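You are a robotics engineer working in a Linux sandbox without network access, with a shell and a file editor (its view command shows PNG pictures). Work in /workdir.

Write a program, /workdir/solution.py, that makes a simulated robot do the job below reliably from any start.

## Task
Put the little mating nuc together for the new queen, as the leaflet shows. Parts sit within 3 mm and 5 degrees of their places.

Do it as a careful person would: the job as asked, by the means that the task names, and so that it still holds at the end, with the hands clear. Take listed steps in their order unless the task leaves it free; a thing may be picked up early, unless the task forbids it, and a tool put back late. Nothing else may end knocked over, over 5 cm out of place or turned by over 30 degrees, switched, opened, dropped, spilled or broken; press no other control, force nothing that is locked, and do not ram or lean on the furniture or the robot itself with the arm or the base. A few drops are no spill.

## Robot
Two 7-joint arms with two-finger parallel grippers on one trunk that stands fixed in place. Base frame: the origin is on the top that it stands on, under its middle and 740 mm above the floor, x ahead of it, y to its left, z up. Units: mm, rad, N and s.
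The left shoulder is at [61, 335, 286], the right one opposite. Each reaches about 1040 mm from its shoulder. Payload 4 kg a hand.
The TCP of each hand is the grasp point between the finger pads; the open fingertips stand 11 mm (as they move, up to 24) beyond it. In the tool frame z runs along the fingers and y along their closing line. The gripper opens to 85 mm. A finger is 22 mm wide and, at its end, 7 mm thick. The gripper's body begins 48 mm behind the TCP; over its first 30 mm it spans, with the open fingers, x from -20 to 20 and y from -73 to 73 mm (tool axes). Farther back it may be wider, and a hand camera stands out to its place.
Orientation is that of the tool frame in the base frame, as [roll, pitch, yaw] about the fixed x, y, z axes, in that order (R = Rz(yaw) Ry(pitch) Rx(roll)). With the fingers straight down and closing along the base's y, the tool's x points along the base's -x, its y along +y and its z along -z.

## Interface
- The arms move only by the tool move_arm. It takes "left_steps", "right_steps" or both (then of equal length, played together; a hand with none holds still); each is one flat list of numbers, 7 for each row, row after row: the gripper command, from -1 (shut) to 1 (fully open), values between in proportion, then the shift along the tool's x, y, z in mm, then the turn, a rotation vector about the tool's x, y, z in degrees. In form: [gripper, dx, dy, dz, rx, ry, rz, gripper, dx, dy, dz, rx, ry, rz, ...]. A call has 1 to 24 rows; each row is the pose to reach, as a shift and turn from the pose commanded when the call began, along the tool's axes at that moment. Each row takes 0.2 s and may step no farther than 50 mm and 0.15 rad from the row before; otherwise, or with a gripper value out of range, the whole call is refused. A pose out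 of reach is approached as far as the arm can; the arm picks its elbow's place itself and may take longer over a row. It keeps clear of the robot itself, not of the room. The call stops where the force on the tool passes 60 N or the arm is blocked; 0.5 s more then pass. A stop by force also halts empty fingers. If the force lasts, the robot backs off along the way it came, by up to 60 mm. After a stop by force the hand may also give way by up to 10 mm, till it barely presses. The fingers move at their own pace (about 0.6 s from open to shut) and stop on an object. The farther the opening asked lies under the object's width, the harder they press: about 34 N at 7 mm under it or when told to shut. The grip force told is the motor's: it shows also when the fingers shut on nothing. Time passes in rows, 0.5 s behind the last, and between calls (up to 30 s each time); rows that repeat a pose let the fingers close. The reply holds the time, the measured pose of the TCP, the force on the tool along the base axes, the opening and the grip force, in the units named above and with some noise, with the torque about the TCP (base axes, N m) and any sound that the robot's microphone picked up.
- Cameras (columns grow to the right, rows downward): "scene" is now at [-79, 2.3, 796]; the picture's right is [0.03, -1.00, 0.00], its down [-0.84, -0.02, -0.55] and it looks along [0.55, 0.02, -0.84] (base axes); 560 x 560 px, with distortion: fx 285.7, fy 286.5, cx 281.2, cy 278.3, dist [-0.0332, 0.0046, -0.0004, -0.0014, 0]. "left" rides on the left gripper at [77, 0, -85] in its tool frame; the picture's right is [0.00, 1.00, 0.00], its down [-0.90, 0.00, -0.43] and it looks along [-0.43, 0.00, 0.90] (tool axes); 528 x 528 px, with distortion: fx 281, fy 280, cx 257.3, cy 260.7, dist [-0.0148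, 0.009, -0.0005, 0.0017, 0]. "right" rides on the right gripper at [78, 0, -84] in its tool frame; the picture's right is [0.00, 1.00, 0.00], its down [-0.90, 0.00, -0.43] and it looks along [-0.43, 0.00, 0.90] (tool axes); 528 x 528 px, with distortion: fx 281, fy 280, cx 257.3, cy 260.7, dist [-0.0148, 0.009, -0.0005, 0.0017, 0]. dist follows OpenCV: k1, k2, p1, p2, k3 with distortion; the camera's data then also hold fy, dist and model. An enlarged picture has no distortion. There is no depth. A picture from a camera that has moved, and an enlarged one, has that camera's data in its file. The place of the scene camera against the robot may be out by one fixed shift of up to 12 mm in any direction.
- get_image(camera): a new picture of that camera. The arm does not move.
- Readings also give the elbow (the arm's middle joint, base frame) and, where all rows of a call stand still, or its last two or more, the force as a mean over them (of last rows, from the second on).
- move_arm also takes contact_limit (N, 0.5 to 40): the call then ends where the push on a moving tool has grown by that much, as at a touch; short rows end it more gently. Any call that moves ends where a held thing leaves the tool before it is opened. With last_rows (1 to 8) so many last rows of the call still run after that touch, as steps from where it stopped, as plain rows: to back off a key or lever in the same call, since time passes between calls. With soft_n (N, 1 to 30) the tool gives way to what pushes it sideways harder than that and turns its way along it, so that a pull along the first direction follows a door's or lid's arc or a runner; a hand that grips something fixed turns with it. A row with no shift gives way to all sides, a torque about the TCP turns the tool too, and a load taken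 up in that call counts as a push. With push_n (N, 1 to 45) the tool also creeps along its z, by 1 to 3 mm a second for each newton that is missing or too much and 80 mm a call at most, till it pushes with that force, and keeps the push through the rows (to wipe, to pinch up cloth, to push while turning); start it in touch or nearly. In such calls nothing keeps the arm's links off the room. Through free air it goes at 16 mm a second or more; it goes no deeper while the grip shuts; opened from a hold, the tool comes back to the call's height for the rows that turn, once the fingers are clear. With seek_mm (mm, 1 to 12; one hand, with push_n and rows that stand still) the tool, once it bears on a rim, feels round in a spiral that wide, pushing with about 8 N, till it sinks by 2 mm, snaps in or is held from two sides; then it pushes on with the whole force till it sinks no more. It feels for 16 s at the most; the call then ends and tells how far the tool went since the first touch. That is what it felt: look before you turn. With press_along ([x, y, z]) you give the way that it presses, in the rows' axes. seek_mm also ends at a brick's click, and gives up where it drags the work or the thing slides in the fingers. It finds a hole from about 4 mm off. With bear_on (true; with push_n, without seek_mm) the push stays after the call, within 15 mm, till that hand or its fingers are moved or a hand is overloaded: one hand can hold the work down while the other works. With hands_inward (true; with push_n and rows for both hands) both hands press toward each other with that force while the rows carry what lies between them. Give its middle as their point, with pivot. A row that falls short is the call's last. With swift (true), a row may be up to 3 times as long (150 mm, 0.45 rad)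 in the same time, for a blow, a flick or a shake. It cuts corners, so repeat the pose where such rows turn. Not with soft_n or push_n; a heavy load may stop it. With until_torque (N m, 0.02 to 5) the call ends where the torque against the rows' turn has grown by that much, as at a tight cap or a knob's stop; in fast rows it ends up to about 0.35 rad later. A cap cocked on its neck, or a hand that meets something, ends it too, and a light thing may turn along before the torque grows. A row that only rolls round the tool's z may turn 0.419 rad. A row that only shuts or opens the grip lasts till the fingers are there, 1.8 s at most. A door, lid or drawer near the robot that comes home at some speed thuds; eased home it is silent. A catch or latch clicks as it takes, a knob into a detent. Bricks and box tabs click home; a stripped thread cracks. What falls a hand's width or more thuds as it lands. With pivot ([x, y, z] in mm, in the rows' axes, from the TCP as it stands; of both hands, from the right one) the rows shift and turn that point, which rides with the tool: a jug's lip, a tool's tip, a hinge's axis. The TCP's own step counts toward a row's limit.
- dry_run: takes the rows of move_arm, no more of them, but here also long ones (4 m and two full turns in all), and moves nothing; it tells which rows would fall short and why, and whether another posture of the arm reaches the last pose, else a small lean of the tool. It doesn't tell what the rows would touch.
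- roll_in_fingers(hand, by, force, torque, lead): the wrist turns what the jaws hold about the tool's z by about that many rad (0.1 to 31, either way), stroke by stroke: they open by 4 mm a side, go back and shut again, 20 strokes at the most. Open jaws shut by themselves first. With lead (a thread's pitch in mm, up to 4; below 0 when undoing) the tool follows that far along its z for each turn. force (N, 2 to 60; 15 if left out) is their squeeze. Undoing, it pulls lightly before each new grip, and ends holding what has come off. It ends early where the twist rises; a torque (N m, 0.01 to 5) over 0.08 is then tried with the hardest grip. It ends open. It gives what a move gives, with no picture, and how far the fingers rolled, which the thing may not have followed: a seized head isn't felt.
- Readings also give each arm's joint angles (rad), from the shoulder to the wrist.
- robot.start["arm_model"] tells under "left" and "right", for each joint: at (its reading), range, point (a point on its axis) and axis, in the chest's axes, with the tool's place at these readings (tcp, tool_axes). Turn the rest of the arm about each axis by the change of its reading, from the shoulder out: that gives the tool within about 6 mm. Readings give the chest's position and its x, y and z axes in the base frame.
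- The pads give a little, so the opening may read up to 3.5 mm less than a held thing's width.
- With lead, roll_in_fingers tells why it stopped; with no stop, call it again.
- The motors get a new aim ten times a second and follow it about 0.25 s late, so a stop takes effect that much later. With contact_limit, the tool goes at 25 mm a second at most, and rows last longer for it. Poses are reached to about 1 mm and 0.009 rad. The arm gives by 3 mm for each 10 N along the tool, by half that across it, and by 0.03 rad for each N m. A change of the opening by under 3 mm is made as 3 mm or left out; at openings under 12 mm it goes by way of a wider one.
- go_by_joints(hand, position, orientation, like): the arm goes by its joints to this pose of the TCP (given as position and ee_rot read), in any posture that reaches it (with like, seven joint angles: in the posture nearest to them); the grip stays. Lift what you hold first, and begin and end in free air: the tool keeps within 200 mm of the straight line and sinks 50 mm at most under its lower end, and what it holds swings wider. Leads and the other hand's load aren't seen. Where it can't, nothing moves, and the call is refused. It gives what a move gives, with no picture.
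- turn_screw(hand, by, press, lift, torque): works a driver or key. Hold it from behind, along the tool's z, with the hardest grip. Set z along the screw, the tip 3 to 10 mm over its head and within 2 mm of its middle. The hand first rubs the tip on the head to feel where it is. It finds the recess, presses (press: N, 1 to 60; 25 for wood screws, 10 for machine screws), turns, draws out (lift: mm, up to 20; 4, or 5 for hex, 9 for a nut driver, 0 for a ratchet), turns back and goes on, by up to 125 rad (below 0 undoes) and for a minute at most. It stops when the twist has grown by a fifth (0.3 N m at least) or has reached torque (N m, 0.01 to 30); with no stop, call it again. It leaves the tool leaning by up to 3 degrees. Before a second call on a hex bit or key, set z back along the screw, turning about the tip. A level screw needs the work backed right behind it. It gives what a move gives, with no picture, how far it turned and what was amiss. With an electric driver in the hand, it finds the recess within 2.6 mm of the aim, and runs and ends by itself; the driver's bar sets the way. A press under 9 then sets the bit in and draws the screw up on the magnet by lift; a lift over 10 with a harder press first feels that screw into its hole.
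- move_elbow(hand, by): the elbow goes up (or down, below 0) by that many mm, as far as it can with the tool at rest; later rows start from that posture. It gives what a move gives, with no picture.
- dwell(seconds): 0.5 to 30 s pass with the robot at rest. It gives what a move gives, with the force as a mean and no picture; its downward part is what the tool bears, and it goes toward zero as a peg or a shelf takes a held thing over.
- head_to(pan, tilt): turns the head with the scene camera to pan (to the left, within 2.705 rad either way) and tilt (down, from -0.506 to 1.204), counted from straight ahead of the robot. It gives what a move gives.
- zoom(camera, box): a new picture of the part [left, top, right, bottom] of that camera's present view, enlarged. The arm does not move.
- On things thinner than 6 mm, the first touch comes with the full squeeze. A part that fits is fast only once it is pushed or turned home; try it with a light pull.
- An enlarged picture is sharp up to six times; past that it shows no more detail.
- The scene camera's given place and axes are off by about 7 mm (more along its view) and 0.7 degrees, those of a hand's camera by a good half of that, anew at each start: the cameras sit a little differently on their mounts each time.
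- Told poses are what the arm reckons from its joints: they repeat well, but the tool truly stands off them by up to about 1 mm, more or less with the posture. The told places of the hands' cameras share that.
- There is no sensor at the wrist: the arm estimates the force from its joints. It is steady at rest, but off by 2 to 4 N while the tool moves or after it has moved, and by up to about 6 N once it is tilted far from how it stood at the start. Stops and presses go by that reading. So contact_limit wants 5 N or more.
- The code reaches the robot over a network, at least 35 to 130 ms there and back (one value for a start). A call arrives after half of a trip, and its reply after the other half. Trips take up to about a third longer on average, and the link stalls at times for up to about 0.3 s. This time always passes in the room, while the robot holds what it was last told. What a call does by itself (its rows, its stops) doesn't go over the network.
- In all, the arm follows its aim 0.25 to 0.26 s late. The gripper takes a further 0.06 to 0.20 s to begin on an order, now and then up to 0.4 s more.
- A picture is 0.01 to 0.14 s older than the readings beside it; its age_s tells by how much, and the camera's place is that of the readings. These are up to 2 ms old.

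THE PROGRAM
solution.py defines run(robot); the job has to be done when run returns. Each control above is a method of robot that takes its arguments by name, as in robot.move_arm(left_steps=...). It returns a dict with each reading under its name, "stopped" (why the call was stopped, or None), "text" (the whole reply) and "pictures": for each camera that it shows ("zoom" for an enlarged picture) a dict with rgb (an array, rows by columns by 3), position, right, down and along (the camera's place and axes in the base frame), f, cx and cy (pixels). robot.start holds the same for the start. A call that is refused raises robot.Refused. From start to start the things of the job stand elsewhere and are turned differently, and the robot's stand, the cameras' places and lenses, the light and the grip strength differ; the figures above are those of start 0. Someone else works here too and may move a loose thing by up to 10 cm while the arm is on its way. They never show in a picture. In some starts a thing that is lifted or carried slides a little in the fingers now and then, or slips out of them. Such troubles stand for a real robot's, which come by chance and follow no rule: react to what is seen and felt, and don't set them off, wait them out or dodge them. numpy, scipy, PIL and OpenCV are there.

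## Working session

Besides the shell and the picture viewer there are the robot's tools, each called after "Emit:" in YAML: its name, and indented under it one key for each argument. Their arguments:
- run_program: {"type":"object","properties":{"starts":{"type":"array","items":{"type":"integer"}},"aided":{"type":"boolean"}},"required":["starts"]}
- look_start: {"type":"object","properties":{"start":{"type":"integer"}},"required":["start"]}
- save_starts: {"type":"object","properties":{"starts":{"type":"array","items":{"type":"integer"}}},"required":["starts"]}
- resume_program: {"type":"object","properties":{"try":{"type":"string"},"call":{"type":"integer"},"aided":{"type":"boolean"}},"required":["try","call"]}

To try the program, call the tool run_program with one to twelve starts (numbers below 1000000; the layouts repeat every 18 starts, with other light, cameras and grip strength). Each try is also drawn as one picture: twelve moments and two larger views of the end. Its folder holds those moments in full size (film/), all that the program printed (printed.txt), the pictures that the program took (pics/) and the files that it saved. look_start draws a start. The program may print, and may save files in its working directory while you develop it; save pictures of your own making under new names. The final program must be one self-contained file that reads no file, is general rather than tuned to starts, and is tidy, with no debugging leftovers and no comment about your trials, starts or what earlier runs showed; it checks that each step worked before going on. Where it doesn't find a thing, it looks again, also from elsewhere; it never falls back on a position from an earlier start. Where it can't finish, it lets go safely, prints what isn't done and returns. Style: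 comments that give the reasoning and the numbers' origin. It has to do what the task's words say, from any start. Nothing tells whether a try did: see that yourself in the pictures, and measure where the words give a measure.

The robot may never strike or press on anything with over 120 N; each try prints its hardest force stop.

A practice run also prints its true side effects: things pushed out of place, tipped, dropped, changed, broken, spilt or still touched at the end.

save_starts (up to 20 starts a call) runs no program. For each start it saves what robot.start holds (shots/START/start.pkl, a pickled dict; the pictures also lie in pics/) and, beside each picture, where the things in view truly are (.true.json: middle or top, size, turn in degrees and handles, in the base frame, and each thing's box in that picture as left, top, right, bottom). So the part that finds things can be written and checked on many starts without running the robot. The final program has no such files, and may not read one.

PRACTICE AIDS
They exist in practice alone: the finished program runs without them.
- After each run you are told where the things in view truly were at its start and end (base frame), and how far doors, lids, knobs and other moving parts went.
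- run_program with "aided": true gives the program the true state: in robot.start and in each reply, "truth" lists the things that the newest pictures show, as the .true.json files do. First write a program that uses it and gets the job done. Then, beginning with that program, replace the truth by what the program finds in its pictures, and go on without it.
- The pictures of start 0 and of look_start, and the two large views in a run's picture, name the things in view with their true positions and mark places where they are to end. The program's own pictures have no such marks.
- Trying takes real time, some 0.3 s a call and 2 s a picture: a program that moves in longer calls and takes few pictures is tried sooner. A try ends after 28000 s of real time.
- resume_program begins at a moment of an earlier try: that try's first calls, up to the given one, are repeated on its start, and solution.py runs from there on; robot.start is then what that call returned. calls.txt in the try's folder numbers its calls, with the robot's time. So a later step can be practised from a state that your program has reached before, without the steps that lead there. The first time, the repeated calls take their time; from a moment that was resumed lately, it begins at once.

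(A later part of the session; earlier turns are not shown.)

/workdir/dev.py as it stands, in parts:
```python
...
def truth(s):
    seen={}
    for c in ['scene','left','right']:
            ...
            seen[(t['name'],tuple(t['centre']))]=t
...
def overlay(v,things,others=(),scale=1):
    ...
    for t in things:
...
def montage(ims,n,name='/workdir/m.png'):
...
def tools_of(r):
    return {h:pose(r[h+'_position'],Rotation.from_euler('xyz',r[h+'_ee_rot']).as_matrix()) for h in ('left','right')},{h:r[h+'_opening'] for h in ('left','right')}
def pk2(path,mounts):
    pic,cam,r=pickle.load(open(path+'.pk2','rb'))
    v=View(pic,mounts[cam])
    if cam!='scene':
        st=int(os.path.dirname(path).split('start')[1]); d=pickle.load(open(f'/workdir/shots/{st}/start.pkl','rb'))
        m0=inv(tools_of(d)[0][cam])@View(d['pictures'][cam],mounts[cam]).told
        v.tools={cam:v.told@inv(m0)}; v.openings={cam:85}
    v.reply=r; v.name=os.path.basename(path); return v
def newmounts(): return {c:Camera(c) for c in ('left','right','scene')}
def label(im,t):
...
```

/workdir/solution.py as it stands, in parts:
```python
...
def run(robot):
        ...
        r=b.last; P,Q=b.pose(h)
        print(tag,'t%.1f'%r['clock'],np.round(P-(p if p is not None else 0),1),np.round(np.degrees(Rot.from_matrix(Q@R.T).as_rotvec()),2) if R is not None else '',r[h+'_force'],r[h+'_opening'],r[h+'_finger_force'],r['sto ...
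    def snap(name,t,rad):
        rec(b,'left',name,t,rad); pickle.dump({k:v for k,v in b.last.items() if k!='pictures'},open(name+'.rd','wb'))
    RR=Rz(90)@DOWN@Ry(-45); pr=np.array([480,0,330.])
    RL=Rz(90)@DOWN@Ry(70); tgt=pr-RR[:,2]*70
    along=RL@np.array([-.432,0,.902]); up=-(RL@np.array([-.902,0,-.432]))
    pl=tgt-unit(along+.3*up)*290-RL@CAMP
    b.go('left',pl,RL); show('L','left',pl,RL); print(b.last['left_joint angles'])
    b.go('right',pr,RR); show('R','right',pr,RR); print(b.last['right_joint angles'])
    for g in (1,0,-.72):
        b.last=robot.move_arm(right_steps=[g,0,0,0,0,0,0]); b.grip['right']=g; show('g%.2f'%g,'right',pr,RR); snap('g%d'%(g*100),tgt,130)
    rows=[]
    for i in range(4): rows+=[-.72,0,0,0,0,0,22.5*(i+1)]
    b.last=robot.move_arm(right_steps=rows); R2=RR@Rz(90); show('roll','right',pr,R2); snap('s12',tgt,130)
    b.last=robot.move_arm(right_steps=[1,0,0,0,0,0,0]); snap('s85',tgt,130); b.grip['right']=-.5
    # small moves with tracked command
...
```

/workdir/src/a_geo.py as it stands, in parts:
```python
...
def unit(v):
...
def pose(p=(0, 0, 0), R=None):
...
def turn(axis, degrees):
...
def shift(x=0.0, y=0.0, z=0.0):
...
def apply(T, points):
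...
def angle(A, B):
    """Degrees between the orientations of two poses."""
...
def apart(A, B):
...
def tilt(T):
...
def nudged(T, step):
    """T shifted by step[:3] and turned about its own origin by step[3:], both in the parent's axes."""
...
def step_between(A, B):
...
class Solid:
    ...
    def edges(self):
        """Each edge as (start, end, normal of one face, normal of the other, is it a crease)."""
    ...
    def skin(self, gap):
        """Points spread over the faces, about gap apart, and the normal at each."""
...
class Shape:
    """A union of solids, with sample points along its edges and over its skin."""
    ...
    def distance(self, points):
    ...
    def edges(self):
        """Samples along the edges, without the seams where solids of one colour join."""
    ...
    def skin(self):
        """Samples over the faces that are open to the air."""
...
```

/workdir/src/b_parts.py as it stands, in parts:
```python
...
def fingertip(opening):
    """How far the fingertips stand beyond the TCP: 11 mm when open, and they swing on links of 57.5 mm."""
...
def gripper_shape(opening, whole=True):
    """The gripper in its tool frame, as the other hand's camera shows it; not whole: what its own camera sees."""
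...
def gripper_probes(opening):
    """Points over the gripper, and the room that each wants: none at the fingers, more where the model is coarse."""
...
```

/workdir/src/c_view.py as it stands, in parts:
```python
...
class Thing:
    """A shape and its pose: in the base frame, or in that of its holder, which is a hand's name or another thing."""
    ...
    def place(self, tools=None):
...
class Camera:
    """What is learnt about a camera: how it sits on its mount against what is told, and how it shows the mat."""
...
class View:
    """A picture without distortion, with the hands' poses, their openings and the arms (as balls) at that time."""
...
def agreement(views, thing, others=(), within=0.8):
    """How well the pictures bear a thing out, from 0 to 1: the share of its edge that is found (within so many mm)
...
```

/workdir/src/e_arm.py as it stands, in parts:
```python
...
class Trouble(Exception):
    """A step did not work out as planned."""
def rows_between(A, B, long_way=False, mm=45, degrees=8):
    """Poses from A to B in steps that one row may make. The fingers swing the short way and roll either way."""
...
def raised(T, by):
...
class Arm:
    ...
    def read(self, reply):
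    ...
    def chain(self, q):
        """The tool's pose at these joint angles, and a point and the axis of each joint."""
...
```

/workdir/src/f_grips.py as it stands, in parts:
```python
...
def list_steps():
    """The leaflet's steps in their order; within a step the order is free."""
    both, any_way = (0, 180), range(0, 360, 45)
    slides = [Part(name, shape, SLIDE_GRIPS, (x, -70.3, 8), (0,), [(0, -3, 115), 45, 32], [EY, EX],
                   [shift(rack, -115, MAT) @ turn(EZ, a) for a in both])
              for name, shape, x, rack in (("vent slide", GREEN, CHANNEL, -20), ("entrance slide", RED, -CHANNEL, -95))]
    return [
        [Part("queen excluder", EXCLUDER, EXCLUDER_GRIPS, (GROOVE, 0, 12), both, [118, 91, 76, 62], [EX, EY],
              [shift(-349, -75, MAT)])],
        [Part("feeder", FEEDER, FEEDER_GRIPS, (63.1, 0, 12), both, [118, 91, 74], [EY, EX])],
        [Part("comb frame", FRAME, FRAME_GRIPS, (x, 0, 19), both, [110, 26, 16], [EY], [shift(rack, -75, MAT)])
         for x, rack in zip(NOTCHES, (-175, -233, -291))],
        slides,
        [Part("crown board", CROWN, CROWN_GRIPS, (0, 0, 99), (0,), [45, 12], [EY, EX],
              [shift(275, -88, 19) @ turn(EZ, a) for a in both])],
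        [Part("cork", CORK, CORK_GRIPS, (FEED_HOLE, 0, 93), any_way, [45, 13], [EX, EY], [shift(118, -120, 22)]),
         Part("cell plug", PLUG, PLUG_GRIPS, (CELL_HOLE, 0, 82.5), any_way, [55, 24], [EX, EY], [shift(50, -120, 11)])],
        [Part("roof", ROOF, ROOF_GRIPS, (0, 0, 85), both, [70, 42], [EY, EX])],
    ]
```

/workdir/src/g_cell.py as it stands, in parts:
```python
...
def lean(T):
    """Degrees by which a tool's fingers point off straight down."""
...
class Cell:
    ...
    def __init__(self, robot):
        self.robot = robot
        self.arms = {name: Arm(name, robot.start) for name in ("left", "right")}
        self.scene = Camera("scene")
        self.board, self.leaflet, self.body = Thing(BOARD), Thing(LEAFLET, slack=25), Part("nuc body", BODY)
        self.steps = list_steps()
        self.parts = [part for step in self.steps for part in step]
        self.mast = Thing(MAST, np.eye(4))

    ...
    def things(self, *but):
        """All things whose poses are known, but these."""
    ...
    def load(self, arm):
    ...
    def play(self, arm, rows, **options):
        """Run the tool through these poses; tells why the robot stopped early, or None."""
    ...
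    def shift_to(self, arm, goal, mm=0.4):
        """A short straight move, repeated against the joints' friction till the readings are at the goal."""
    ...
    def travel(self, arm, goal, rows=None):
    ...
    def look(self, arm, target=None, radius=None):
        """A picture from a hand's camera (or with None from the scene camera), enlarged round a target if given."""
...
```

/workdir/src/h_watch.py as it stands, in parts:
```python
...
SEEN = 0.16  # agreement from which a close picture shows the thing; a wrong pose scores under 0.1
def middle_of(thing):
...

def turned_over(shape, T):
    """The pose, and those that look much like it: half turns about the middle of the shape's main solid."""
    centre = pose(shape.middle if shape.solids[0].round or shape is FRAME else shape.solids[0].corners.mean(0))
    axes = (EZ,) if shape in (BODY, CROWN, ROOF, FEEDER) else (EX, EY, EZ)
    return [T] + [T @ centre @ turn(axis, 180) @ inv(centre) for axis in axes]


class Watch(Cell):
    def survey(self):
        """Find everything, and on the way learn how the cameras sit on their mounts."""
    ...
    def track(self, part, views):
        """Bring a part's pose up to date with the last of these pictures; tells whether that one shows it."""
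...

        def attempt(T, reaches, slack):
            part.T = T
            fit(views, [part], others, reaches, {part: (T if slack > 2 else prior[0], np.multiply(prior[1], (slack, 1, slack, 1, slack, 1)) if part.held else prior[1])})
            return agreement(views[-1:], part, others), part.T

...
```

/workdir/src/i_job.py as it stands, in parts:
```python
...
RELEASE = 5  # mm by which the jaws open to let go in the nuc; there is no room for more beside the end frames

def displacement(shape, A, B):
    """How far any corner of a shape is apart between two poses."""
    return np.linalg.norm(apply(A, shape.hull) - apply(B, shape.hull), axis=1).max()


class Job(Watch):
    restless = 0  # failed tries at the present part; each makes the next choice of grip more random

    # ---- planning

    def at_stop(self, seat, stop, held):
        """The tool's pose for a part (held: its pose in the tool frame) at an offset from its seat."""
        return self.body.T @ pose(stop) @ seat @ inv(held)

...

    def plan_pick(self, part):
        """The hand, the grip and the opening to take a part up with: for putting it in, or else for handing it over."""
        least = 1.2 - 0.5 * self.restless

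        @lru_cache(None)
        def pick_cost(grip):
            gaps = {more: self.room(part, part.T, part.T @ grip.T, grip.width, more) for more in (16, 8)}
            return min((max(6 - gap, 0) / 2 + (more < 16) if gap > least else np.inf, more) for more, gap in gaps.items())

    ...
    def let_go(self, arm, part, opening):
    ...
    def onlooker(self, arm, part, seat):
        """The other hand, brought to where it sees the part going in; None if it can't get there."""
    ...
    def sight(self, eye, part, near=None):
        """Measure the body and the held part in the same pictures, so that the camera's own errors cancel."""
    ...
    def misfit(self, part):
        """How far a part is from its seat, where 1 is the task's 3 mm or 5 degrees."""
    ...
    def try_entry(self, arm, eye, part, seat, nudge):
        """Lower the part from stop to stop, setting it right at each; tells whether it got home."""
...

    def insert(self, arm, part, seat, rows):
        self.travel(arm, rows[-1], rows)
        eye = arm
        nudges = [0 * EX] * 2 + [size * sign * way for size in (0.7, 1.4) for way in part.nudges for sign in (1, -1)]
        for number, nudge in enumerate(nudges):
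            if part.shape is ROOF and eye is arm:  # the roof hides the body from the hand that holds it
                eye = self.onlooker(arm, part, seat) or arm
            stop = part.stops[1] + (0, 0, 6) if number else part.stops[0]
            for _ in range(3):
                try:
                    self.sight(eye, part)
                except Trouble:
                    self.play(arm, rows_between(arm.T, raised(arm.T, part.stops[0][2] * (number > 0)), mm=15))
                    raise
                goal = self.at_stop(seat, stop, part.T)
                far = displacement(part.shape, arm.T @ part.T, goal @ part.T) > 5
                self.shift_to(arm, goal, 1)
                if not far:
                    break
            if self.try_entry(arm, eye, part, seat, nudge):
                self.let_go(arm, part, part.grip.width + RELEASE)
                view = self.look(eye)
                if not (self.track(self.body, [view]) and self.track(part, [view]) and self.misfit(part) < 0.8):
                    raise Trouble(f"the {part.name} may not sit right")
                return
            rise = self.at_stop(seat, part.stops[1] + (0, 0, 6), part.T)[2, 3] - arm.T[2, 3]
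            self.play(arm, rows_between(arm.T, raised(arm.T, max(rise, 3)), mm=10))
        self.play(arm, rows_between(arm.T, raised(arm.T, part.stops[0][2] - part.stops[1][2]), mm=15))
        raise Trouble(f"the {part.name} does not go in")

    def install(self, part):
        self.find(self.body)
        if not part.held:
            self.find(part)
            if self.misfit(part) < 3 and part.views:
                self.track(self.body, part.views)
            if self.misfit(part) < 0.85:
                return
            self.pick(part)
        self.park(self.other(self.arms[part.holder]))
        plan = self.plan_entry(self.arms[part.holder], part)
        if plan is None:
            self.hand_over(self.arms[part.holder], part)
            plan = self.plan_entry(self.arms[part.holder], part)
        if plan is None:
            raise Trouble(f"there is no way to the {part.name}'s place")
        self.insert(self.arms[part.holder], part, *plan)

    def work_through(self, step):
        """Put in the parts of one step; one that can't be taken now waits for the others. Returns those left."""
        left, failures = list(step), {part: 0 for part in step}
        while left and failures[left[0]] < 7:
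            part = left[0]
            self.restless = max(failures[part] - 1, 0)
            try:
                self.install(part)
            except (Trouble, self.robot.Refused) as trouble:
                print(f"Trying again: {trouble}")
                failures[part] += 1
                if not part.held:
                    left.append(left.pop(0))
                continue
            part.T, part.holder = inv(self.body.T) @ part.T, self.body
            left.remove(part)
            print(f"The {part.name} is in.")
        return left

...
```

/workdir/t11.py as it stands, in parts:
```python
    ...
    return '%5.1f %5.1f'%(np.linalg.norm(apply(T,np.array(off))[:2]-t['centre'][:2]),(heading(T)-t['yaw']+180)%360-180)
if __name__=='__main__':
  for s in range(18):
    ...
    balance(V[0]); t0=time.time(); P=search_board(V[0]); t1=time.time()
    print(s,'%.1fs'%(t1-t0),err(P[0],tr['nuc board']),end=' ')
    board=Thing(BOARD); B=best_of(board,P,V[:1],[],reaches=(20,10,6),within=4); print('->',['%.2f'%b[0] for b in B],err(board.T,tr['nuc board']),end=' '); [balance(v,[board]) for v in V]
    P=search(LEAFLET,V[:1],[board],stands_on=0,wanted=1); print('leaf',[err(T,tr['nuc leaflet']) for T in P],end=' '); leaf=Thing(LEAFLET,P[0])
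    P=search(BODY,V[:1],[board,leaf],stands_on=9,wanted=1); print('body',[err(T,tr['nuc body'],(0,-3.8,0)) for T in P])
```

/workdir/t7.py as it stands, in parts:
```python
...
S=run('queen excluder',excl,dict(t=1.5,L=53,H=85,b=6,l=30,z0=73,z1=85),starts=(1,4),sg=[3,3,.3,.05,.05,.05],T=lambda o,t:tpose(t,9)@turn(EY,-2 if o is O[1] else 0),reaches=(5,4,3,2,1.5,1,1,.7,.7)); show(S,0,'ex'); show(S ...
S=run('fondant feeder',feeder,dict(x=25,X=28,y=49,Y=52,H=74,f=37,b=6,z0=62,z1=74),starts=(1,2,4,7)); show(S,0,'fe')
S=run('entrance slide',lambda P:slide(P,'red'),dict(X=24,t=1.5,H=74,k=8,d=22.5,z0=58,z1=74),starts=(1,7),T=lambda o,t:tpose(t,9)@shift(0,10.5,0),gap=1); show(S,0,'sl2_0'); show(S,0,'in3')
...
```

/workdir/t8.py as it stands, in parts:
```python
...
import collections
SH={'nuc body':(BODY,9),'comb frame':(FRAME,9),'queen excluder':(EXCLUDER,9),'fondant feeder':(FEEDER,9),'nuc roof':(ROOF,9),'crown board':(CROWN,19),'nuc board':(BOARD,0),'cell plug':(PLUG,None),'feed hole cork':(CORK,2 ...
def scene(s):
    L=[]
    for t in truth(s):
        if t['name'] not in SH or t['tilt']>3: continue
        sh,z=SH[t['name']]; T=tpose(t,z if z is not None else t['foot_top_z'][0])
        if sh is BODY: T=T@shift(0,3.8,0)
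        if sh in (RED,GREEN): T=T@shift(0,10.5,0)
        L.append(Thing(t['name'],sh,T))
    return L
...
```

```bash
cd /workdir && cat > sim.py <<'E'
from dev import *
RGB={k:None for k in COLOURS}
def rgb_of(c,level):
    u,v=COLOURS[c][0]-.08,COLOURS[c][1]-.04; g=level-(u+v)/3
    return np.exp([g+u,g,g+v])-8
LIGHT=unit([.3,.5,1.])
def render(T,f,cx,cy,n,things,tools,rng):
    uv=np.stack(np.meshgrid(np.arange(n)+.5,np.arange(n)+.5),-1)
    rays=(unit(np.concatenate([(uv-(cx,cy))/f,np.ones((n,n,1))],-1))@T[:3,:3].T).astype(np.float32)
    depth=np.where(rays[...,2]<-.01,-T[2,3]/np.minimum(rays[...,2],-.01),1e5).astype(np.float32); im=np.zeros((n,n,3),np.float32)+(200,170,125)
    for th in sorted(things,key=lambda t:t.shape.clear):
        P=th.place(tools); eye=apply(inv(P),T[:3,3])
        for so in th.shape.solids:
            L=apply(inv(T)@P,so.corners)
            if L[:,2].max()<1: continue
            px=L[:,:2]/np.maximum(L[:,2:],1)*f+(cx,cy)
            (x0,y0),(x1,y1)=np.clip([px.min(0)-1,px.max(0)+2],0,n).astype(int)
            if x1<=x0 or y1<=y0: continue
            N=(P[:3,:3]@so.normals.T).astype(np.float32); rate=rays[y0:y1,x0:x1]@N+1e-9
            cr=(so.offsets-so.normals@eye).astype(np.float32)/rate; e=np.where(rate<0,cr,0); k=e.argmax(-1); en=e.max(-1)
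            hit=(en<np.where(rate>0,cr,np.inf).min(-1))&(en<depth[y0:y1,x0:x1])&(en>0)
            c=so.colour or 'black'; lo,hi=COLOURS[c][4:]
            lv=np.clip(hi-.25-.55*(1-LIGHT@N),lo+.1,9) if so.colour else 3+.3*(LIGHT@N)
            col=np.array([rgb_of(c,l) for l in lv])[k]
            if c=='clear':
                H=apply(inv(P),T[:3,3]+rays[y0:y1,x0:x1]*en[...,None])
                for x,y,z,r in th.shape.holes: hit&=np.hypot(H[...,0]-x,H[...,1]-y)>r
                col=.75*im[y0:y1,x0:x1]+.25*col
            depth[y0:y1,x0:x1][hit]=en[hit]; im[y0:y1,x0:x1][hit]=col[hit]
    return np.clip(cv2.GaussianBlur(im,(0,0),.6)+rng.normal(0,1.5,im.shape),0,255).astype(np.uint8)
SH={'nuc body':BODY,'comb frame':FRAME,'queen excluder':EXCLUDER,'fondant feeder':FEEDER,'nuc roof':ROOF,'crown board':CROWN,'nuc board':BOARD,'cell plug':PLUG,'feed hole cork':CORK,'entrance slide':RED,'vent slide':GREEN,'nuc leaflet':LEAFLET}
ROOFP=Shape([box(-115,115,-75,75,22,32.5,'white'),box(-40,40,-7,7,32.5,52.5,'handle'),*(box(s*110,s*115,-75,75,0,22,'white') for s in(1,-1)),*(box(-110,110,s*70,s*75,0,22,'white') for s in(1,-1))],5)
def gap2(a,A,b,B):
    a,b=(ROOFP if x is ROOF else x for x in(a,b))
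    if np.linalg.norm(apply(A,a.middle)-apply(B,b.middle))>a.radius+b.radius+1: return 9
    if b is CROWN and a in(PLUG,CORK):
        p=apply(inv(B)@A,a.probes); d=b.distance(p)
        for x,y,z,r in b.holes: d=np.maximum(d,r-np.hypot(p[:,0]-x,p[:,1]-y))
        return d.min()
    return min(b.distance(apply(inv(B)@A,a.edges['points'])).min(),a.distance(apply(inv(A)@B,b.edges['points'])).min())
class Sim:
    class Refused(Exception): pass
    def __init__(s,st,seed=0):
        s.rng=np.random.default_rng(st+100*seed); s.d=pickle.load(open(f'/workdir/shots/{st}/start.pkl','rb')); s.start=dict(s.d); s.clock=0; s.n=0; s.hook=None
        s.A={h:Arm(h,s.d) for h in('left','right')}; s.th=[]; s.mount={c:pose(s.rng.normal(0,2 if c!='scene' else 5,3),rot(s.rng.normal(0,.003,3))) for c in('left','right','scene')}
        s.hold={h:None for h in s.A}; s.hits=[]
        for t in sorted(truth(st),key=lambda t:t['tilt']>3):
            if t['name'] not in SH: continue
            sh=SH[t['name']]; T=turn(EZ,t['yaw']); z=t['foot_top_z'][0]
            if t['tilt']>20 or (sh in (RED,GREEN) and z<5):
                R=[R for R in sh.rests if (R[2,1]>.8 if sh is not PLUG else abs(R[2,2])<.6)][0]
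                if sh is not PLUG and t['foot_top_z'][1]-z>44: R=[R for R in sh.rests if abs(R[2,0])>.7][0]
                T=T@pose(R=R)
            c=apply(T,sh.corners); T=shift(*(np.array(t['centre'][:2])-(c.min(0)+c.max(0))[:2]/2 if sh is not BODY else np.array(t['centre'][:2])-apply(T,sh.middle)[:2]),z-c[:,2].min())@T
            if sh is BOARD or sh is LEAFLET: T[2,3]=0
            th=Thing(sh,T); th.name=t['name']; s.th.append(th)
            if t['tilt']>3: th.T=raised(T,60); s.fall(th)
        for th in s.th:
            if th.shape is FEEDER: th.T=raised(th.T,20); s.fall(th)
    def tools(s): return {h:a.T for h,a in s.A.items()}
    def worst(s,th,T):
        return min([(gap2(th.shape,T,o.shape,o.place(s.tools())),o.name) for o in s.th if o is not th and not(o.shape is BOARD and th.shape in(PLUG,CORK) and tilt(T)<5 and T[2,3]>10)]+[(apply(T,th.shape.corners)[:,2].min(),'table')])
    def fall(s,th):
        z=0
        for step in(2,.25):
            while s.worst(th,raised(th.T,-step))[0]>-.12 and z<500: th.T=raised(th.T,-step); z+=step
        return z
    def reply(s,stopped=None):
        r={'stopped':stopped,'clock':s.clock,'pictures':{},'text':''}
        for h,a in s.A.items():
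            r.update({h+'_position':a.T[:3,3].round(1).tolist(),h+'_ee_rot':Rotation.from_matrix(a.T[:3,:3]).as_euler('xyz').round(3).tolist(),h+'_force':[0,0,0],h+'_joint angles':a.q.tolist(),h+'_opening':a.opening})
        if s.hook: s.hook(s)
        return r
    def ik(s,a,T):
        q=a.q
        for _ in range(4):
            P,pts,ax=a.chain(q); J=np.vstack([np.cross(ax,P[:3,3]-pts).T/300,ax.T]); e=step_between(P,T); e[:3]/=300
            q=np.clip(q+J.T@np.linalg.solve(J@J.T+1e-4*np.eye(6),e),*a.range.T)
        P=a.chain(q)[0]; a.q=q; a.T=T if apart(P,T)<2 and angle(P,T)<1 else P
    def touch(s,h):
        a=s.A[h]; G=gripper_shape(round(a.opening)); P=gripper_probes(round(a.opening))[0]; W=apply(a.T,P)
        g=[(o.shape.distance(apply(inv(o.place(s.tools())),W)).min(),'finger-'+o.name) for o in s.th if o is not s.hold[h]]+[(W[:,2].min(),'finger-table')]
        o=s.A['left' if h=='right' else 'right']; g.append((gripper_shape(round(o.opening)).distance(apply(inv(o.T),W)).min(),'hands'))
        if s.hold[h] is not None and s.hold[h].holder==h: g.append(s.worst(s.hold[h],s.hold[h].place(s.tools())))
        return min(g)
    def move_arm(s,left_steps=None,right_steps=None,contact_limit=None,**kw):
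        h='left' if left_steps else 'right'; a=s.A[h]; rows=np.reshape(left_steps or right_steps,(-1,7)); T0=prev=a.T; s.clock+=.6
        P=[T0@pose(r[1:4],rot(np.radians(r[4:]))) for r in rows]
        if len(rows)>24 or any(apart(A,B)>50 or angle(A,B)>8.6 for A,B in zip([T0]+P,P)) or np.abs(rows[:,0]).max()>1: raise s.Refused('bad rows')
        s.grip(h,42.5*(rows[0,0]+1)); g0=min(s.touch(h)[0],0)
        for T in P:
            n=int(apart(prev,T)/(.7 if contact_limit else 12))+1; s.clock+=max(.2,apart(prev,T)/25 if contact_limit else 0)
            for k in range(1,n+1):
                old=a.T,a.q; s.ik(a,nudged(prev,step_between(prev,T)*k/n)); g,what=s.touch(h)
                if g<g0-.3:
                    if contact_limit: a.T,a.q=old; print('   sim: contact',what); return s.reply('the force on the tool changed by as much as was asked')
                    if g<g0-1.2: a.T,a.q=old; s.hits.append(what); print('   SIM: CRASH',h,what,g); return s.reply('force')
            prev=T
        return s.reply()
    def grip(s,h,w):
        a=s.A[h]; th=s.hold[h]
        if th is not None:
            if w>a.opening:
                s.hold[h]=None; a.opening=w; o='left' if h=='right' else 'right'
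                if th.holder==h:
                    th.T=th.place(s.tools()); th.holder=None
                    if s.hold[o] is th: th.T=inv(s.A[o].T)@th.T; th.holder=o
                    else:
                        z=s.fall(th)
                        if z>3: print('   SIM: fell',th.name,z)
            return
        if w<a.opening-1:
            best=None
            for th in s.th:
                if th.shape in(BOARD,LEAFLET): continue
                for wd in np.arange(a.opening,w-.01,-1.):
                    p=apply(inv(a.T)@th.place(s.tools()),np.vstack([th.shape.edges['points'],th.shape.skin['points']])); tip=fingertip(wd)
                    p=p[(abs(p[:,0])<11)&(p[:,2]<tip)&(p[:,2]>tip-39)&(abs(p[:,1])<a.opening/2)]
                    if not len(p): 
                        if wd<a.opening-14: break
                        continue
                    if np.ptp(p[:,1])>=wd-.5:
                        if best is None or np.ptp(p[:,1])>best[0]: best=np.ptp(p[:,1]),th,(p[:,1].max()+p[:,1].min())/2
                        break
            if best:
                wd,th,y=best; a.opening=wd-.8; s.hold[h]=th
                if abs(y)>2: print('   SIM: off-centre grip',y)
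                if th.holder is None: th.T=shift(y=-y)@inv(a.T)@th.T; th.holder=h
                return
        a.opening=w
    def go_by_joints(s,hand,position,orientation,like):
        a=s.A[hand]; a.q=np.array(like,float); T=pose(position,Rotation.from_euler('xyz',orientation).as_matrix())
        for R in rows_between(a.chain(a.q)[0],T): s.ik(a,R)
        s.clock+=9; print('   sim: go_by_joints',hand,a.q); return s.reply()
    def zoom(s,camera,box):
        p=s.d['pictures'][camera]; n=len(p['rgb']); k=n/(box[2]-box[0]); s.n+=1; s.clock+=.2
        T=View(p,Camera(camera)).told if camera=='scene' else s.A[camera].T@s.A[camera].eye
        f,cx,cy=p['f']*k,(p['cx']-box[0])*k,(p['cy']-box[1])*k
        G=[Thing(gripper_shape(round(a.opening),h!=camera),a.T) for h,a in s.A.items()]
        rgb=render(T@s.mount[camera],f,cx,cy,n,s.th+G,s.tools(),s.rng); s.last=rgb
        return {'pictures':{'zoom':dict(rgb=rgb,position=T[:3,3],right=T[:3,0],down=T[:3,1],along=T[:3,2],f=f,cx=cx,cy=cy)}}
    def report(s):
        B=[t for t in s.th if t.shape is BODY][0].T; out=[]
        for t in s.th:
            seats=[x for st in list_steps() for p in st if p.shape is t.shape for x in p.seats]
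            if seats: out.append('%s %.1f'%(t.name[:6],min(apart(inv(B)@t.place(s.tools()),x) for x in seats)))
        print('END t=%.0f pics=%d hits=%s'%(s.clock,s.n,s.hits),', '.join(out))
if __name__=='__main__':
    for st in sys.argv[1:]:
        s=Sim(int(st)); t0=time.time(); print('=== start',st)
        _sv=Watch.survey
        def sv(job):
            _sv(job); print('survey %.0fs'%(time.time()-t0),'body',job.body.sure,*['%s:%s'%(p.name[:5],'None' if p.T is None else '%.1f'%min(np.linalg.norm(middle_of(p)-middle_of(t)) for t in s.th if t.shape is p.shape)) for p in [job.body]+job.parts])
        Job.survey=sv
        run(s); s.report(); print('cpu %.0f'%(time.time()-t0))
E
export OMP_NUM_THREADS=1 OPENBLAS_NUM_THREADS=1; timeout 560 python sim.py 0 2>&1 | tail -40
```

```text
=== start 0
   sim: go_by_joints right [-0.03  0.19  0.26  1.52 -0.05  1.45 -0.41]
survey 29s body True nuc b:0.0 queen:0.4 feede:0.1 comb :0.4 comb :0.2 comb :0.2 vent :0.1 entra:0.1 crown:0.4 cork:0.2 cell :0.2 roof:0.2
   sim: contact nuc body
The queen excluder is in.
   sim: contact nuc body
The feeder is in.
   sim: contact nuc body
   SIM: CRASH right nuc body -3.4074783
Trying again: the right hand was stopped: force
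   SIM: CRASH right nuc body -3.4519958
Trying again: the right hand did not arrive: force
   SIM: CRASH right nuc body -3.4297333
Trying again: the right hand did not arrive: force
   SIM: CRASH right nuc body -3.4297333
Trying again: the right hand did not arrive: force
   SIM: CRASH right nuc body -3.4297333
Trying again: the right hand did not arrive: force
   SIM: CRASH right nuc body -3.4297333
Trying again: the right hand did not arrive: force
   SIM: CRASH right nuc body -3.4297333
Trying again: the right hand did not arrive: force
   SIM: CRASH right nuc body -3.4297333
While clearing away: the right hand did not arrive: force
Not done: comb frame, comb frame, comb frame, vent slide, entrance slide, crown board, cork, cell plug, roof
END t=132 pics=33 hits=['nuc body', 'nuc body', 'nuc body', 'nuc body', 'nuc body', 'nuc body', 'nuc body', 'nuc body'] queen  0.3, fondan 0.1, comb f 489.0, comb f 204.3, comb f 252.7, crown  320.1, cell p 199.2, feed h 195.8, nuc ro 322.1, entran 117.5, vent s 86.5
cpu 56
```

```bash
cd /workdir && cat > dbg.py <<'E'
# ---- practice-only logging, appended to the program by build.py
import os, pickle, sys, time
LOG = open("log.txt", "w")
def _f(T):
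    return "None" if T is None else "(%.1f %.1f %.1f|%.1f %.1f %.1f)" % (*T[:3, 3], *Rotation.from_matrix(T[:3, :3]).as_euler("xyz", degrees=True))
def _who():
    f, names = sys._getframe(2), []
    while f and len(names) < 4:
        if f.f_code.co_name[0] not in "_<" and f.f_code.co_name not in ("run", "install", "work_through"):
            names.append(f.f_code.co_name)
        f = f.f_back
    return "<".join(names)
def _log(*a):
    print(*a, file=LOG, flush=True)
_S = dict(n=0, calls=0, clock=0)
def _wrap(cls, name):
    def deco(fn):
        old = getattr(cls, name)
        setattr(cls, name, lambda self, *a, **k: fn(old, self, *a, **k))
    return deco
@_wrap(Cell, "take_in")
def _take_in(old, self, reply):
    _S["calls"] += 1; _S["clock"] = reply["clock"]; _S["reply"] = reply
    return old(self, reply)
@_wrap(Cell, "play")
def _play(old, self, arm, rows, **k):
    stopped = "exc"
    try:
        stopped = old(self, arm, rows, **k)
        return stopped
    finally:
        r = _S["reply"]
        _log("#%d t%.0f %s %s n=%d" % (_S["calls"], _S["clock"], arm.name[0], _who(), len(rows)), _f(arm.T), "err", np.round(arm.T[:3, 3] - rows[-1][:3, 3], 1), "%.2f" % angle(arm.T, rows[-1]),
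             "F", np.round(arm.force, 1), "o%.1f" % arm.opening, np.round(arm.q, 1) if len(rows) > 8 and not k else "", "STOP " + stopped[:90] if stopped else "")
@_wrap(Cell, "look")
def _look(old, self, arm, *a):
    v = old(self, arm, *a)
    _S["n"] += 1; _S["calls"] += 1; v.n = _S["n"]
    cv2.imwrite("v%03d.png" % v.n, v.rgb[:, :, ::-1])
    pickle.dump(dict(f=v.f, centre=v.centre, told=v.told, camera=v.camera.name, mount=v.camera.mount, cast=v.camera.cast, tools=v.tools, openings=v.openings, balls=v.balls, state=_state(self)), open("v%03d.pk" % v.n, "wb"))
    _log("#%d view %d %s %s" % (_S["calls"], v.n, v.camera.name, _who()))
    return v
def _state(job):
    return [(t.T, "body" if t.holder is job.body else t.holder) for t in (job.board, job.leaflet, job.body, *job.parts)]
@_wrap(Watch, "track")
def _track(old, self, part, views):
    before = part.T; ok = old(self, part, views)
    extra = ""
    if part.held:
        extra = "slid " + _f(part.T @ part.grip.T)
    if part is not self.body:
        extra += " inbody " + _f(inv(self.body.T) @ part.place(self.tools()))
    _log("   track", part.name, "%.2f" % agreement(views[-1:], part, self.things()), ok, "d%.1f" % displacement(part.shape, before, part.T), "" if part.held else _f(part.T), extra)
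    pickle.dump(_state(self), open("s%03d.pk" % views[-1].n, "wb"))
    return ok
_best_of = best_of
def best_of(thing, poses, views, *a, **k):
    r = _best_of(thing, poses, views, *a, **k)
    _log("   best", getattr(thing, "name", "board/leaflet"), _who(), " ".join("%.2f" % s for s, _ in r), _f(r[0][1]))
    return r
@_wrap(Watch, "survey")
def _survey(old, self):
    old(self)
    _log("mounts", *[_f(c.mount) + str(np.round(c.cast[:2], 2)) for c in (self.scene, *(a.camera for a in self.arms.values()))])
    pickle.dump((_state(self), {c.name: (c.mount, c.cast) for c in (self.scene, *(a.camera for a in self.arms.values()))}), open("survey.pk", "wb"))
@_wrap(Watch, "inspect")
def _inspect(old, self, part):
    ok = old(self, part)
    for v in part.views:
        pickle.dump(_state(self), open("s%03d.pk" % v.n, "wb"))
    return ok
@_wrap(Job, "plan_pick")
def _plan(old, self, part):
    t = time.process_time(); arm, grip, opening = r = old(self, part)
    _log("== plan", part.name, arm.name, "w", grip.width, opening, "cost %.1f" % grip.cost, _f(grip.T), "lean %.0f" % lean(part.T @ grip.T), "%.1fs" % (time.process_time() - t))
    return r
@_wrap(Job, "install")
def _install(old, self, part):
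    _log("==== install", part.name)
    try:
        return old(self, part)
    except Exception as e:
        _log("!!!!", repr(e)); raise
E
cat > build.py <<'E'
import glob,sys
s=''.join(open(f).read() for f in sorted(glob.glob('/workdir/src/*.py')))
if 'final' not in sys.argv: s+='\n\n'+open('/workdir/dbg.py').read()+''.join(open(f).read() for f in sys.argv[1:])
open('/workdir/solution.py','w').write(s); print(len(s.splitlines()),'lines')
E
python - <<'E'
s=open('/workdir/sim.py').read()
s=s.replace("    for st in sys.argv[1:]:\n        s=Sim","    os.makedirs('/tmp/sim'+sys.argv[1],exist_ok=True); os.chdir('/tmp/sim'+sys.argv[1]); exec(open('/workdir/dbg.py').read()); _sv=Watch.survey\n    for st in sys.argv[1:]:\n        s=Sim").replace("        _sv=Watch.survey\n","")
open('/workdir/sim.py','w').write(s)
E
export OMP_NUM_THREADS=1 OPENBLAS_NUM_THREADS=1; timeout 560 python sim.py 0 > /dev/null 2>&1; grep -A32 "install comb" /tmp/sim0/log.txt | head -40 | cut -c1-220
```

```text
==== install comb frame
== plan comb frame right w 12 28 cost 0.0 (0.0 0.0 94.5|180.0 0.0 90.0) lean 1 0.1s
#69 t102 l travel<park<pick n=9 (440.0 420.0 350.0|180.0 0.0 -135.0) err [0. 0. 0.] 0.03 F [0 0 0] o17.0 [-0.8  0.3 -0.8  1.5  0.2  1.5  2.4] 
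#70 t104 r travel<pick n=8 (399.5 -152.5 158.5|179.3 0.1 135.0) err [ 0.1  0.  -0. ] 0.04 F [0 0 0] o28.0  
#71 view 26 right pick
   track comb frame 0.56 True d0.1 (400.6 -151.4 9.0|0.0 -0.6 45.0)  inbody (-173.8 -124.7 0.1|0.0 -0.6 0.0)
#72 t105 r shift_to<close_on<pick n=2 (399.7 -152.3 125.5|179.4 0.0 135.0) err [-0.  0. -0.] 0.03 F [0 0 0] o28.0  
#73 t107 r feel_to<close_on<pick n=5 (399.9 -152.2 103.5|179.3 0.0 135.0) err [ 0. -0. -0.] 0.05 F [0 0 0] o28.0  
#74 t108 r jaws<close_on<pick n=1 (399.9 -152.2 103.5|179.3 0.0 135.0) err [0. 0. 0.] 0.00 F [0 0 0] o11.2  
#75 t109 r feel_to<pick n=4 (399.9 -152.2 118.5|179.3 0.0 135.0) err [0. 0. 0.] 0.00 F [0 0 0] o11.2  
#76 t110 r travel<pick n=1 (399.9 -152.2 128.5|179.3 0.0 135.0) err [0. 0. 0.] 0.00 F [0 0 0] o11.2  
#77 view 27 right pick
   track comb frame 0.68 True d0.5  slid (0.1 -0.0 0.4|-0.0 -0.1 0.0) inbody (-173.8 -124.7 24.7|-0.1 -0.6 0.0)
#78 t112 r travel<insert n=8 (384.5 8.6 232.8|180.0 -0.1 135.0) err [ 0. -0. -0.] 0.04 F [0 0 0] o11.2  
#79 view 28 right sight<insert
   track comb frame 0.47 True d1.0  slid (0.1 -0.1 -0.2|-0.0 0.2 -0.1) inbody (-72.1 0.5 129.5|0.3 -0.0 0.1)
   track nuc body 0.65 True d0.2 (435.4 59.7 8.9|-0.1 0.0 45.0) 
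#80 t113 r shift_to<insert n=1 (384.5 8.9 232.2|-180.0 0.3 134.9) err [-0. -0. -0.] 0.02 F [0 0 0] o11.2  
#81 t117 r feel_to<try_entry<insert n=17 (384.7 8.9 148.2|-180.0 0.3 134.9) err [ 0.1  0.  -0. ] 0.04 F [0 0 0] o11.2  
#82 view 29 right sight<try_entry<insert
#83 view 30 right sight<try_entry<insert
   track comb frame 0.24 True d9.4  slid (1.2 -2.6 -8.7|-0.3 0.6 -0.3) inbody (-73.9 1.7 53.6|0.3 -0.3 0.3)
   track nuc body 0.69 True d0.3 (435.3 59.7 9.0|0.0 0.0 45.0) 
#84 t119 r shift_to<try_entry<insert n=1 (387.1 9.6 139.8|-179.7 0.6 134.6) err [-0. -0.  0.] 0.02 F [0 0 0] o11.2  
#85 t120 r feel_to<try_entry<insert n=4 (387.1 9.6 136.0|-179.7 0.6 134.6) err [-0.  -0.   6.2] 0.02 F [0 0 0] o11.2  STOP the force on the tool changed by as much as was asked
#86 t120 r insert n=1 (387.1 9.6 145.8|-179.7 0.6 134.6) err [0. 0. 0.] 0.00 F [0 0 0] o11.2  
#87 view 31 right sight<insert
   track comb frame 0.24 True d4.1  slid (1.9 -3.1 -12.4|-0.4 0.2 -0.4) inbody (-72.3 0.0 54.7|-0.4 -0.1 0.1)
   track nuc body 0.66 True d0.1 (435.3 59.7 9.1|-0.0 0.0 45.0) 
#88 t121 r shift_to<insert n=1 (387.9 9.5 142.2|-179.6 0.2 134.6) err [ 0.  0. -0.] 0.03 F [0 0 0] o11.2  
#89 t122 r feel_to<try_entry<insert n=2 (387.9 9.5 136.2|-179.6 0.2 134.6) err [ 0.  0. -0.] 0.03 F [0 0 0] o11.2  
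#90 view 32 right sight<try_entry<insert
#91 view 33 right sight<try_entry<insert
--
==== install comb frame
#93 t125 r travel<set_down<hand_over n=10 (376.6 -5.7 202.2|-179.7 0.3 137.1) err [ 57.8  69.1 114.2] 12.50 F [0 0 0] o11.2 [ 0.3  0.5 -0.7  1.6  0.4  1.1  1.2] STOP force
!!!! Trouble('the right hand did not arrive: force')
==== install comb frame
#94 t126 r travel<set_down<hand_over n=7 (376.6 -5.7 202.2|-179.7 0.3 137.1) err [ 57.8  69.1 114.2] 12.50 F [0 0 0] o11.2  STOP force
!!!! Trouble('the right hand did not arrive: force')
```

```bash
cd /workdir && python - <<'E'
s=open('src/h_watch.py').read()
a=s.index("        def attempt(T, reaches, slack):")
s=s[:a]+'''        def attempt(T, reaches, loose):
            part.T = T
            fit(views, [part], others, reaches, {part: (prior[0], np.multiply(prior[1], loose))})
            score = agreement(views[-1:], part, others)
            # Most of the time nothing has moved, so a pose farther off has to agree better by that much more.
            return score / (1 + min(displacement(part.shape, start, part.T), 20) / 30), score, part.T

        loose = (2, 1, 2, 1, 3, 1) if part.held else 2
        results = [attempt(start, (2, 1.2, 1), 1), attempt(start, (10, 5, 2.5, 1.5, 1), loose)]
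        if part.held and max(result[1] for result in results) < SEEN:
            pinch = shift(z=fingertip(part.grip.width) - 5)
            results += [attempt(pinch @ shift(z=dz) @ turn(EY, a) @ inv(pinch) @ start, (8, 4, 2, 1), (9, 1, 3, 1, 9, 1))
                        for a in (0, 12, -12, 25, -25, 45, -45) for dz in (0, 6)]
        _, score, T = max(results, key=lambda result: result[0])
        part.T = T if score > SEEN / 2 else start
        return score > SEEN / 2


'''
s=s.replace('''def turned_over(''','''def displacement(shape, A, B):
    """How far any corner of a shape is apart between two poses."""
    return np.linalg.norm(apply(A, shape.hull) - apply(B, shape.hull), axis=1).max()


def turned_over(''')
open('src/h_watch.py','w').write(s)
s=open('src/i_job.py').read()
a=s.index("def displacement("); b=s.index("class Job(")
s=s[:a]+s[b:]
a=s.index("    def insert(self"); b=s.index("    def install(")
s=s[:a]+'''    def rise_to(self, arm, part, seat, stop):
        """Straight up, till the part is at least as high as this stop."""
        rise = self.at_stop(seat, stop, part.T)[2, 3] - arm.T[2, 3]
        if rise > 0:
            self.play(arm, rows_between(arm.T, raised(arm.T, rise), mm=10))

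    def seat_part(self, arm, eye, part, seat):
        """Try the entry till it works: twice as measured, then a little to each side. Tells whether it did."""
        stop = part.stops[0]
        for nudge in [0 * EX] * 2 + [mm * sign * way for mm in (0.7, 1.4) for way in part.nudges for sign in (1, -1)]:
            for _ in range(3):
                self.sight(eye, part)
                goal = self.at_stop(seat, stop, part.T)
                far = displacement(part.shape, arm.T @ part.T, goal @ part.T) > 5
                self.shift_to(arm, goal, 1)
                if not far:
                    break
            if self.try_entry(arm, eye, part, seat, nudge):
                return True
            stop = part.stops[1] + (0, 0, 6)
            self.rise_to(arm, part, seat, stop)
        return False

    def insert(self, arm, part, seat, rows):
        self.travel(arm, rows[-1], rows)
        # The roof hides the body from the hand that holds it; and two eyes may do what one has failed at.
        eye = (part.shape is ROOF or self.restless % 2) and self.onlooker(arm, part, seat) or arm
        try:
            if not self.seat_part(arm, eye, part, seat):
                raise Trouble(f"the {part.name} does not go in")
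        except Trouble:
            if part.held:
                self.rise_to(arm, part, seat, part.stops[0])
            raise
        self.let_go(arm, part, part.grip.width + RELEASE)
        view = self.look(eye)
        if not (self.track(self.body, [view]) and self.track(part, [view]) and self.misfit(part) < 0.8):
            raise Trouble(f"the {part.name} may not sit right")

'''+s[b:]
open('src/i_job.py','w').write(s)
E
export OMP_NUM_THREADS=1 OPENBLAS_NUM_THREADS=1; (timeout 570 python sim.py 0 > /tmp/o0 2>&1 &  timeout 570 python sim.py 2 > /tmp/o2 2>&1; wait); grep -v "sim: contact" /tmp/o0 | tail -25;  grep -v "sim: contact" /tmp/o2 | tail -25
```

```text
=== start 0
   sim: go_by_joints right [-0.03  0.19  0.26  1.52 -0.05  1.45 -0.41]
survey 31s body True nuc b:0.0 queen:0.4 feede:0.1 comb :0.4 comb :0.2 comb :0.2 vent :0.1 entra:0.1 crown:0.4 cork:0.2 cell :0.2 roof:0.2
The queen excluder is in.
The feeder is in.
   SIM: CRASH right nuc body -1.3629112
Trying again: the right hand was stopped: force
   SIM: CRASH right nuc board -3.7570639
Trying again: the right hand did not arrive: force
   SIM: CRASH right nuc board -3.7008686
Trying again: the right hand did not arrive: force
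   SIM: CRASH right nuc board -3.7008686
Trying again: the right hand did not arrive: force
   SIM: CRASH right nuc board -3.7008686
Trying again: the right hand did not arrive: force
   SIM: CRASH right nuc board -3.7008686
Trying again: the right hand did not arrive: force
   SIM: CRASH right nuc board -3.7008686
Trying again: the right hand did not arrive: force
   SIM: CRASH right nuc board -3.7008686
While clearing away: the right hand did not arrive: force
Not done: comb frame, comb frame, comb frame, vent slide, entrance slide, crown board, cork, cell plug, roof
END t=138 pics=34 hits=['nuc body', 'nuc board', 'nuc board', 'nuc board', 'nuc board', 'nuc board', 'nuc board', 'nuc board'] queen  0.5, fondan 0.1, comb f 489.1, comb f 204.3, comb f 252.7, crown  320.1, cell p 199.2, feed h 195.8, nuc ro 322.1, entran 117.5, vent s 86.5
cpu 58
<string>:19: UserWarning: Gimbal lock detected. Setting third angle to zero since it is not possible to uniquely determine all angles.
=== start 2
survey 35s body True nuc b:0.0 queen:0.6 feede:0.2 comb :0.2 comb :0.4 comb :0.2 vent :0.1 entra:0.7 crown:0.3 cork:0.2 cell :0.3 roof:0.1
The queen excluder is in.
The feeder is in.
The comb frame is in.
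The comb frame is in.
The comb frame is in.
Trying again: there is no way to take the vent slide and put it in
Trying again: there is no way to take the entrance slide and put it in
Trying again: there is no way to take the vent slide and put it in
Trying again: there is no way to take the entrance slide and put it in
Trying again: there is no way to take the vent slide and put it in
Trying again: there is no way to take the entrance slide and put it in
Trying again: there is no way to take the vent slide and put it in
Trying again: there is no way to take the entrance slide and put it in
Trying again: there is no way to take the vent slide and put it in
Trying again: there is no way to take the entrance slide and put it in
Trying again: the right hand got no proper grip on the vent slide
Trying again: there is no way to take the entrance slide and put it in
Trying again: the right hand got no proper grip on the vent slide
Trying again: there is no way to take the entrance slide and put it in
Not done: vent slide, entrance slide, crown board, cork, cell plug, roof
END t=381 pics=98 hits=[] queen  0.1, fondan 0.1, comb f 0.2, comb f 0.6, comb f 0.5, crown  327.2, feed h 238.6, nuc ro 274.6, entran 181.7, vent s 165.3, cell p 192.5
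cpu 132
```

```bash
cd /workdir && grep -A36 "install comb" /tmp/sim0/log.txt | sed -n 17,37p | cut -c1-200; cat > ov.py <<'E'
from dev import *
SHAPES=[BOARD,LEAFLET,BODY]+[p.shape for st in list_steps() for p in st]
def things_of(state):
    L=[Thing(sh,T,h) for sh,(T,h) in zip(SHAPES,state)]
    for t in L:
        if t.holder=='body': t.holder=L[2]
    return L
def getview(d,n,cams=None):
    k=pickle.load(open(f'{d}/v{n:03d}.pk','rb')); c=Camera(k['camera']) if cams is None else cams[k['camera']]
    if cams is None: c.mount,c.cast=k['mount'],k['cast']
    T=k['told']; v=View(dict(rgb=cv2.imread(f'{d}/v{n:03d}.png')[:,:,::-1],f=k['f'],cx=k['centre'][0]+.5,cy=k['centre'][1]+.5,position=T[:3,3],right=T[:3,0],down=T[:3,1],along=T[:3,2]),c,k['tools'],k['openings'],k['balls'])
    v.before=things_of(k['state']); p=f'{d}/s{n:03d}.pk'; v.after=things_of(pickle.load(open(p,'rb'))) if os.path.exists(p) else v.before; v.n=n
    return v
if __name__=='__main__':
    a=sys.argv[1:]; raw='raw' in a; sv='sv' in a; sc=1.5 if 'big' in a else 1; ims=[]
    for x in a:
        if x in('raw','sv','big'): continue
        if not x.isdigit(): d=x if x[0]=='/' else 'runs/'+x; continue
        if sv:
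            st,m=pickle.load(open(d+'/survey.pk','rb')); cams=newmounts()
            for c in cams: cams[c].mount,cams[c].cast=m[c]
            v=getview(d,int(x),cams); L=things_of(st)
        else: v=getview(d,int(x)); L=v.after
        L=[t for t in L if t.T is not None]
        ims.append(label(overlay(v,[] if raw else [t for t in L if sv or t.shape not in(BOARD,LEAFLET)],L,sc),x))
    montage(ims,2 if sc>1 or len(ims)==4 else min(3,len(ims)))
E
python ov.py /tmp/sim0 28 29 30
```

```text
   track nuc body 0.64 True d0.2 (435.4 59.6 8.9|-0.1 0.0 45.0) 
#81 t114 r shift_to<seat_part<insert n=1 (384.5 8.9 232.2|-180.0 0.3 134.9) err [-0. -0. -0.] 0.02 F [0 0 0] o11.2  
#82 t118 r feel_to<try_entry<seat_part<insert n=17 (384.7 8.9 148.2|-180.0 0.3 134.9) err [ 0.1  0.  -0. ] 0.04 F [0 0 0] o11.2  
#83 view 29 right sight<try_entry<seat_part<insert
#84 view 30 right sight<try_entry<seat_part<insert
   track comb frame 0.25 True d9.4  slid (1.2 -2.6 -8.7|-0.3 0.6 -0.3) inbody (-73.9 1.8 53.5|0.4 -0.3 0.3)
   track nuc body 0.69 True d0.3 (435.3 59.7 9.0|0.0 0.0 45.0) 
#85 t119 r shift_to<try_entry<seat_part<insert n=1 (387.1 9.6 139.9|-179.7 0.6 134.6) err [-0. -0.  0.] 0.02 F [0 0 0] o11.2  
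#86 t120 r feel_to<try_entry<seat_part<insert n=4 (387.1 9.6 136.1|-179.7 0.6 134.6) err [-0.  -0.   6.2] 0.02 F [0 0 0] o11.2  STOP the force on the tool changed by as much as was asked
#87 t121 r rise_to<seat_part<insert n=1 (387.1 9.6 145.8|-179.7 0.6 134.6) err [ 0.   0.  -0.1] 0.00 F [0 0 0] o11.2  
#88 view 31 right sight<seat_part<insert
   track comb frame 0.19 True d2.8  slid (1.3 -0.1 -8.6|-0.0 0.3 -0.0) inbody (-70.0 -0.4 50.9|-0.3 0.3 -0.3)
   track nuc body 0.70 True d0.2 (435.3 59.7 8.9|0.0 -0.0 45.0) 
#89 t122 r shift_to<seat_part<insert n=1 (385.4 7.8 145.8|180.0 0.3 135.0) err [-0. -0. -0.] 0.03 F [0 0 0] o11.2  
#90 t123 r feel_to<try_entry<seat_part<insert n=2 (385.4 7.8 144.0|-180.0 0.3 135.0) err [-0.  -0.   4.2] 0.04 F [0 0 0] o11.2  STOP the force on the tool changed by as much as was asked
#91 t124 r rise_to<seat_part<insert n=1 (385.4 7.8 145.8|-180.0 0.3 135.0) err [ 0.  0. -0.] 0.00 F [0 0 0] o11.2  
#92 view 32 right sight<seat_part<insert
   track comb frame 0.18 True d0.4  slid (1.4 0.0 -8.5|0.0 0.2 0.0) inbody (-71.9 -0.3 50.9|-0.2 0.0 -0.0)
   track nuc body 0.69 True d0.3 (435.3 59.7 9.0|-0.0 -0.0 45.0) 
#93 t125 r feel_to<try_entry<seat_part<insert n=2 (384.8 8.3 140.0|180.0 0.2 135.0) err [-0.  0. -0.] 0.02 F [0 0 0] o11.2  
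#94 view 33 right sight<try_entry<seat_part<insert
```

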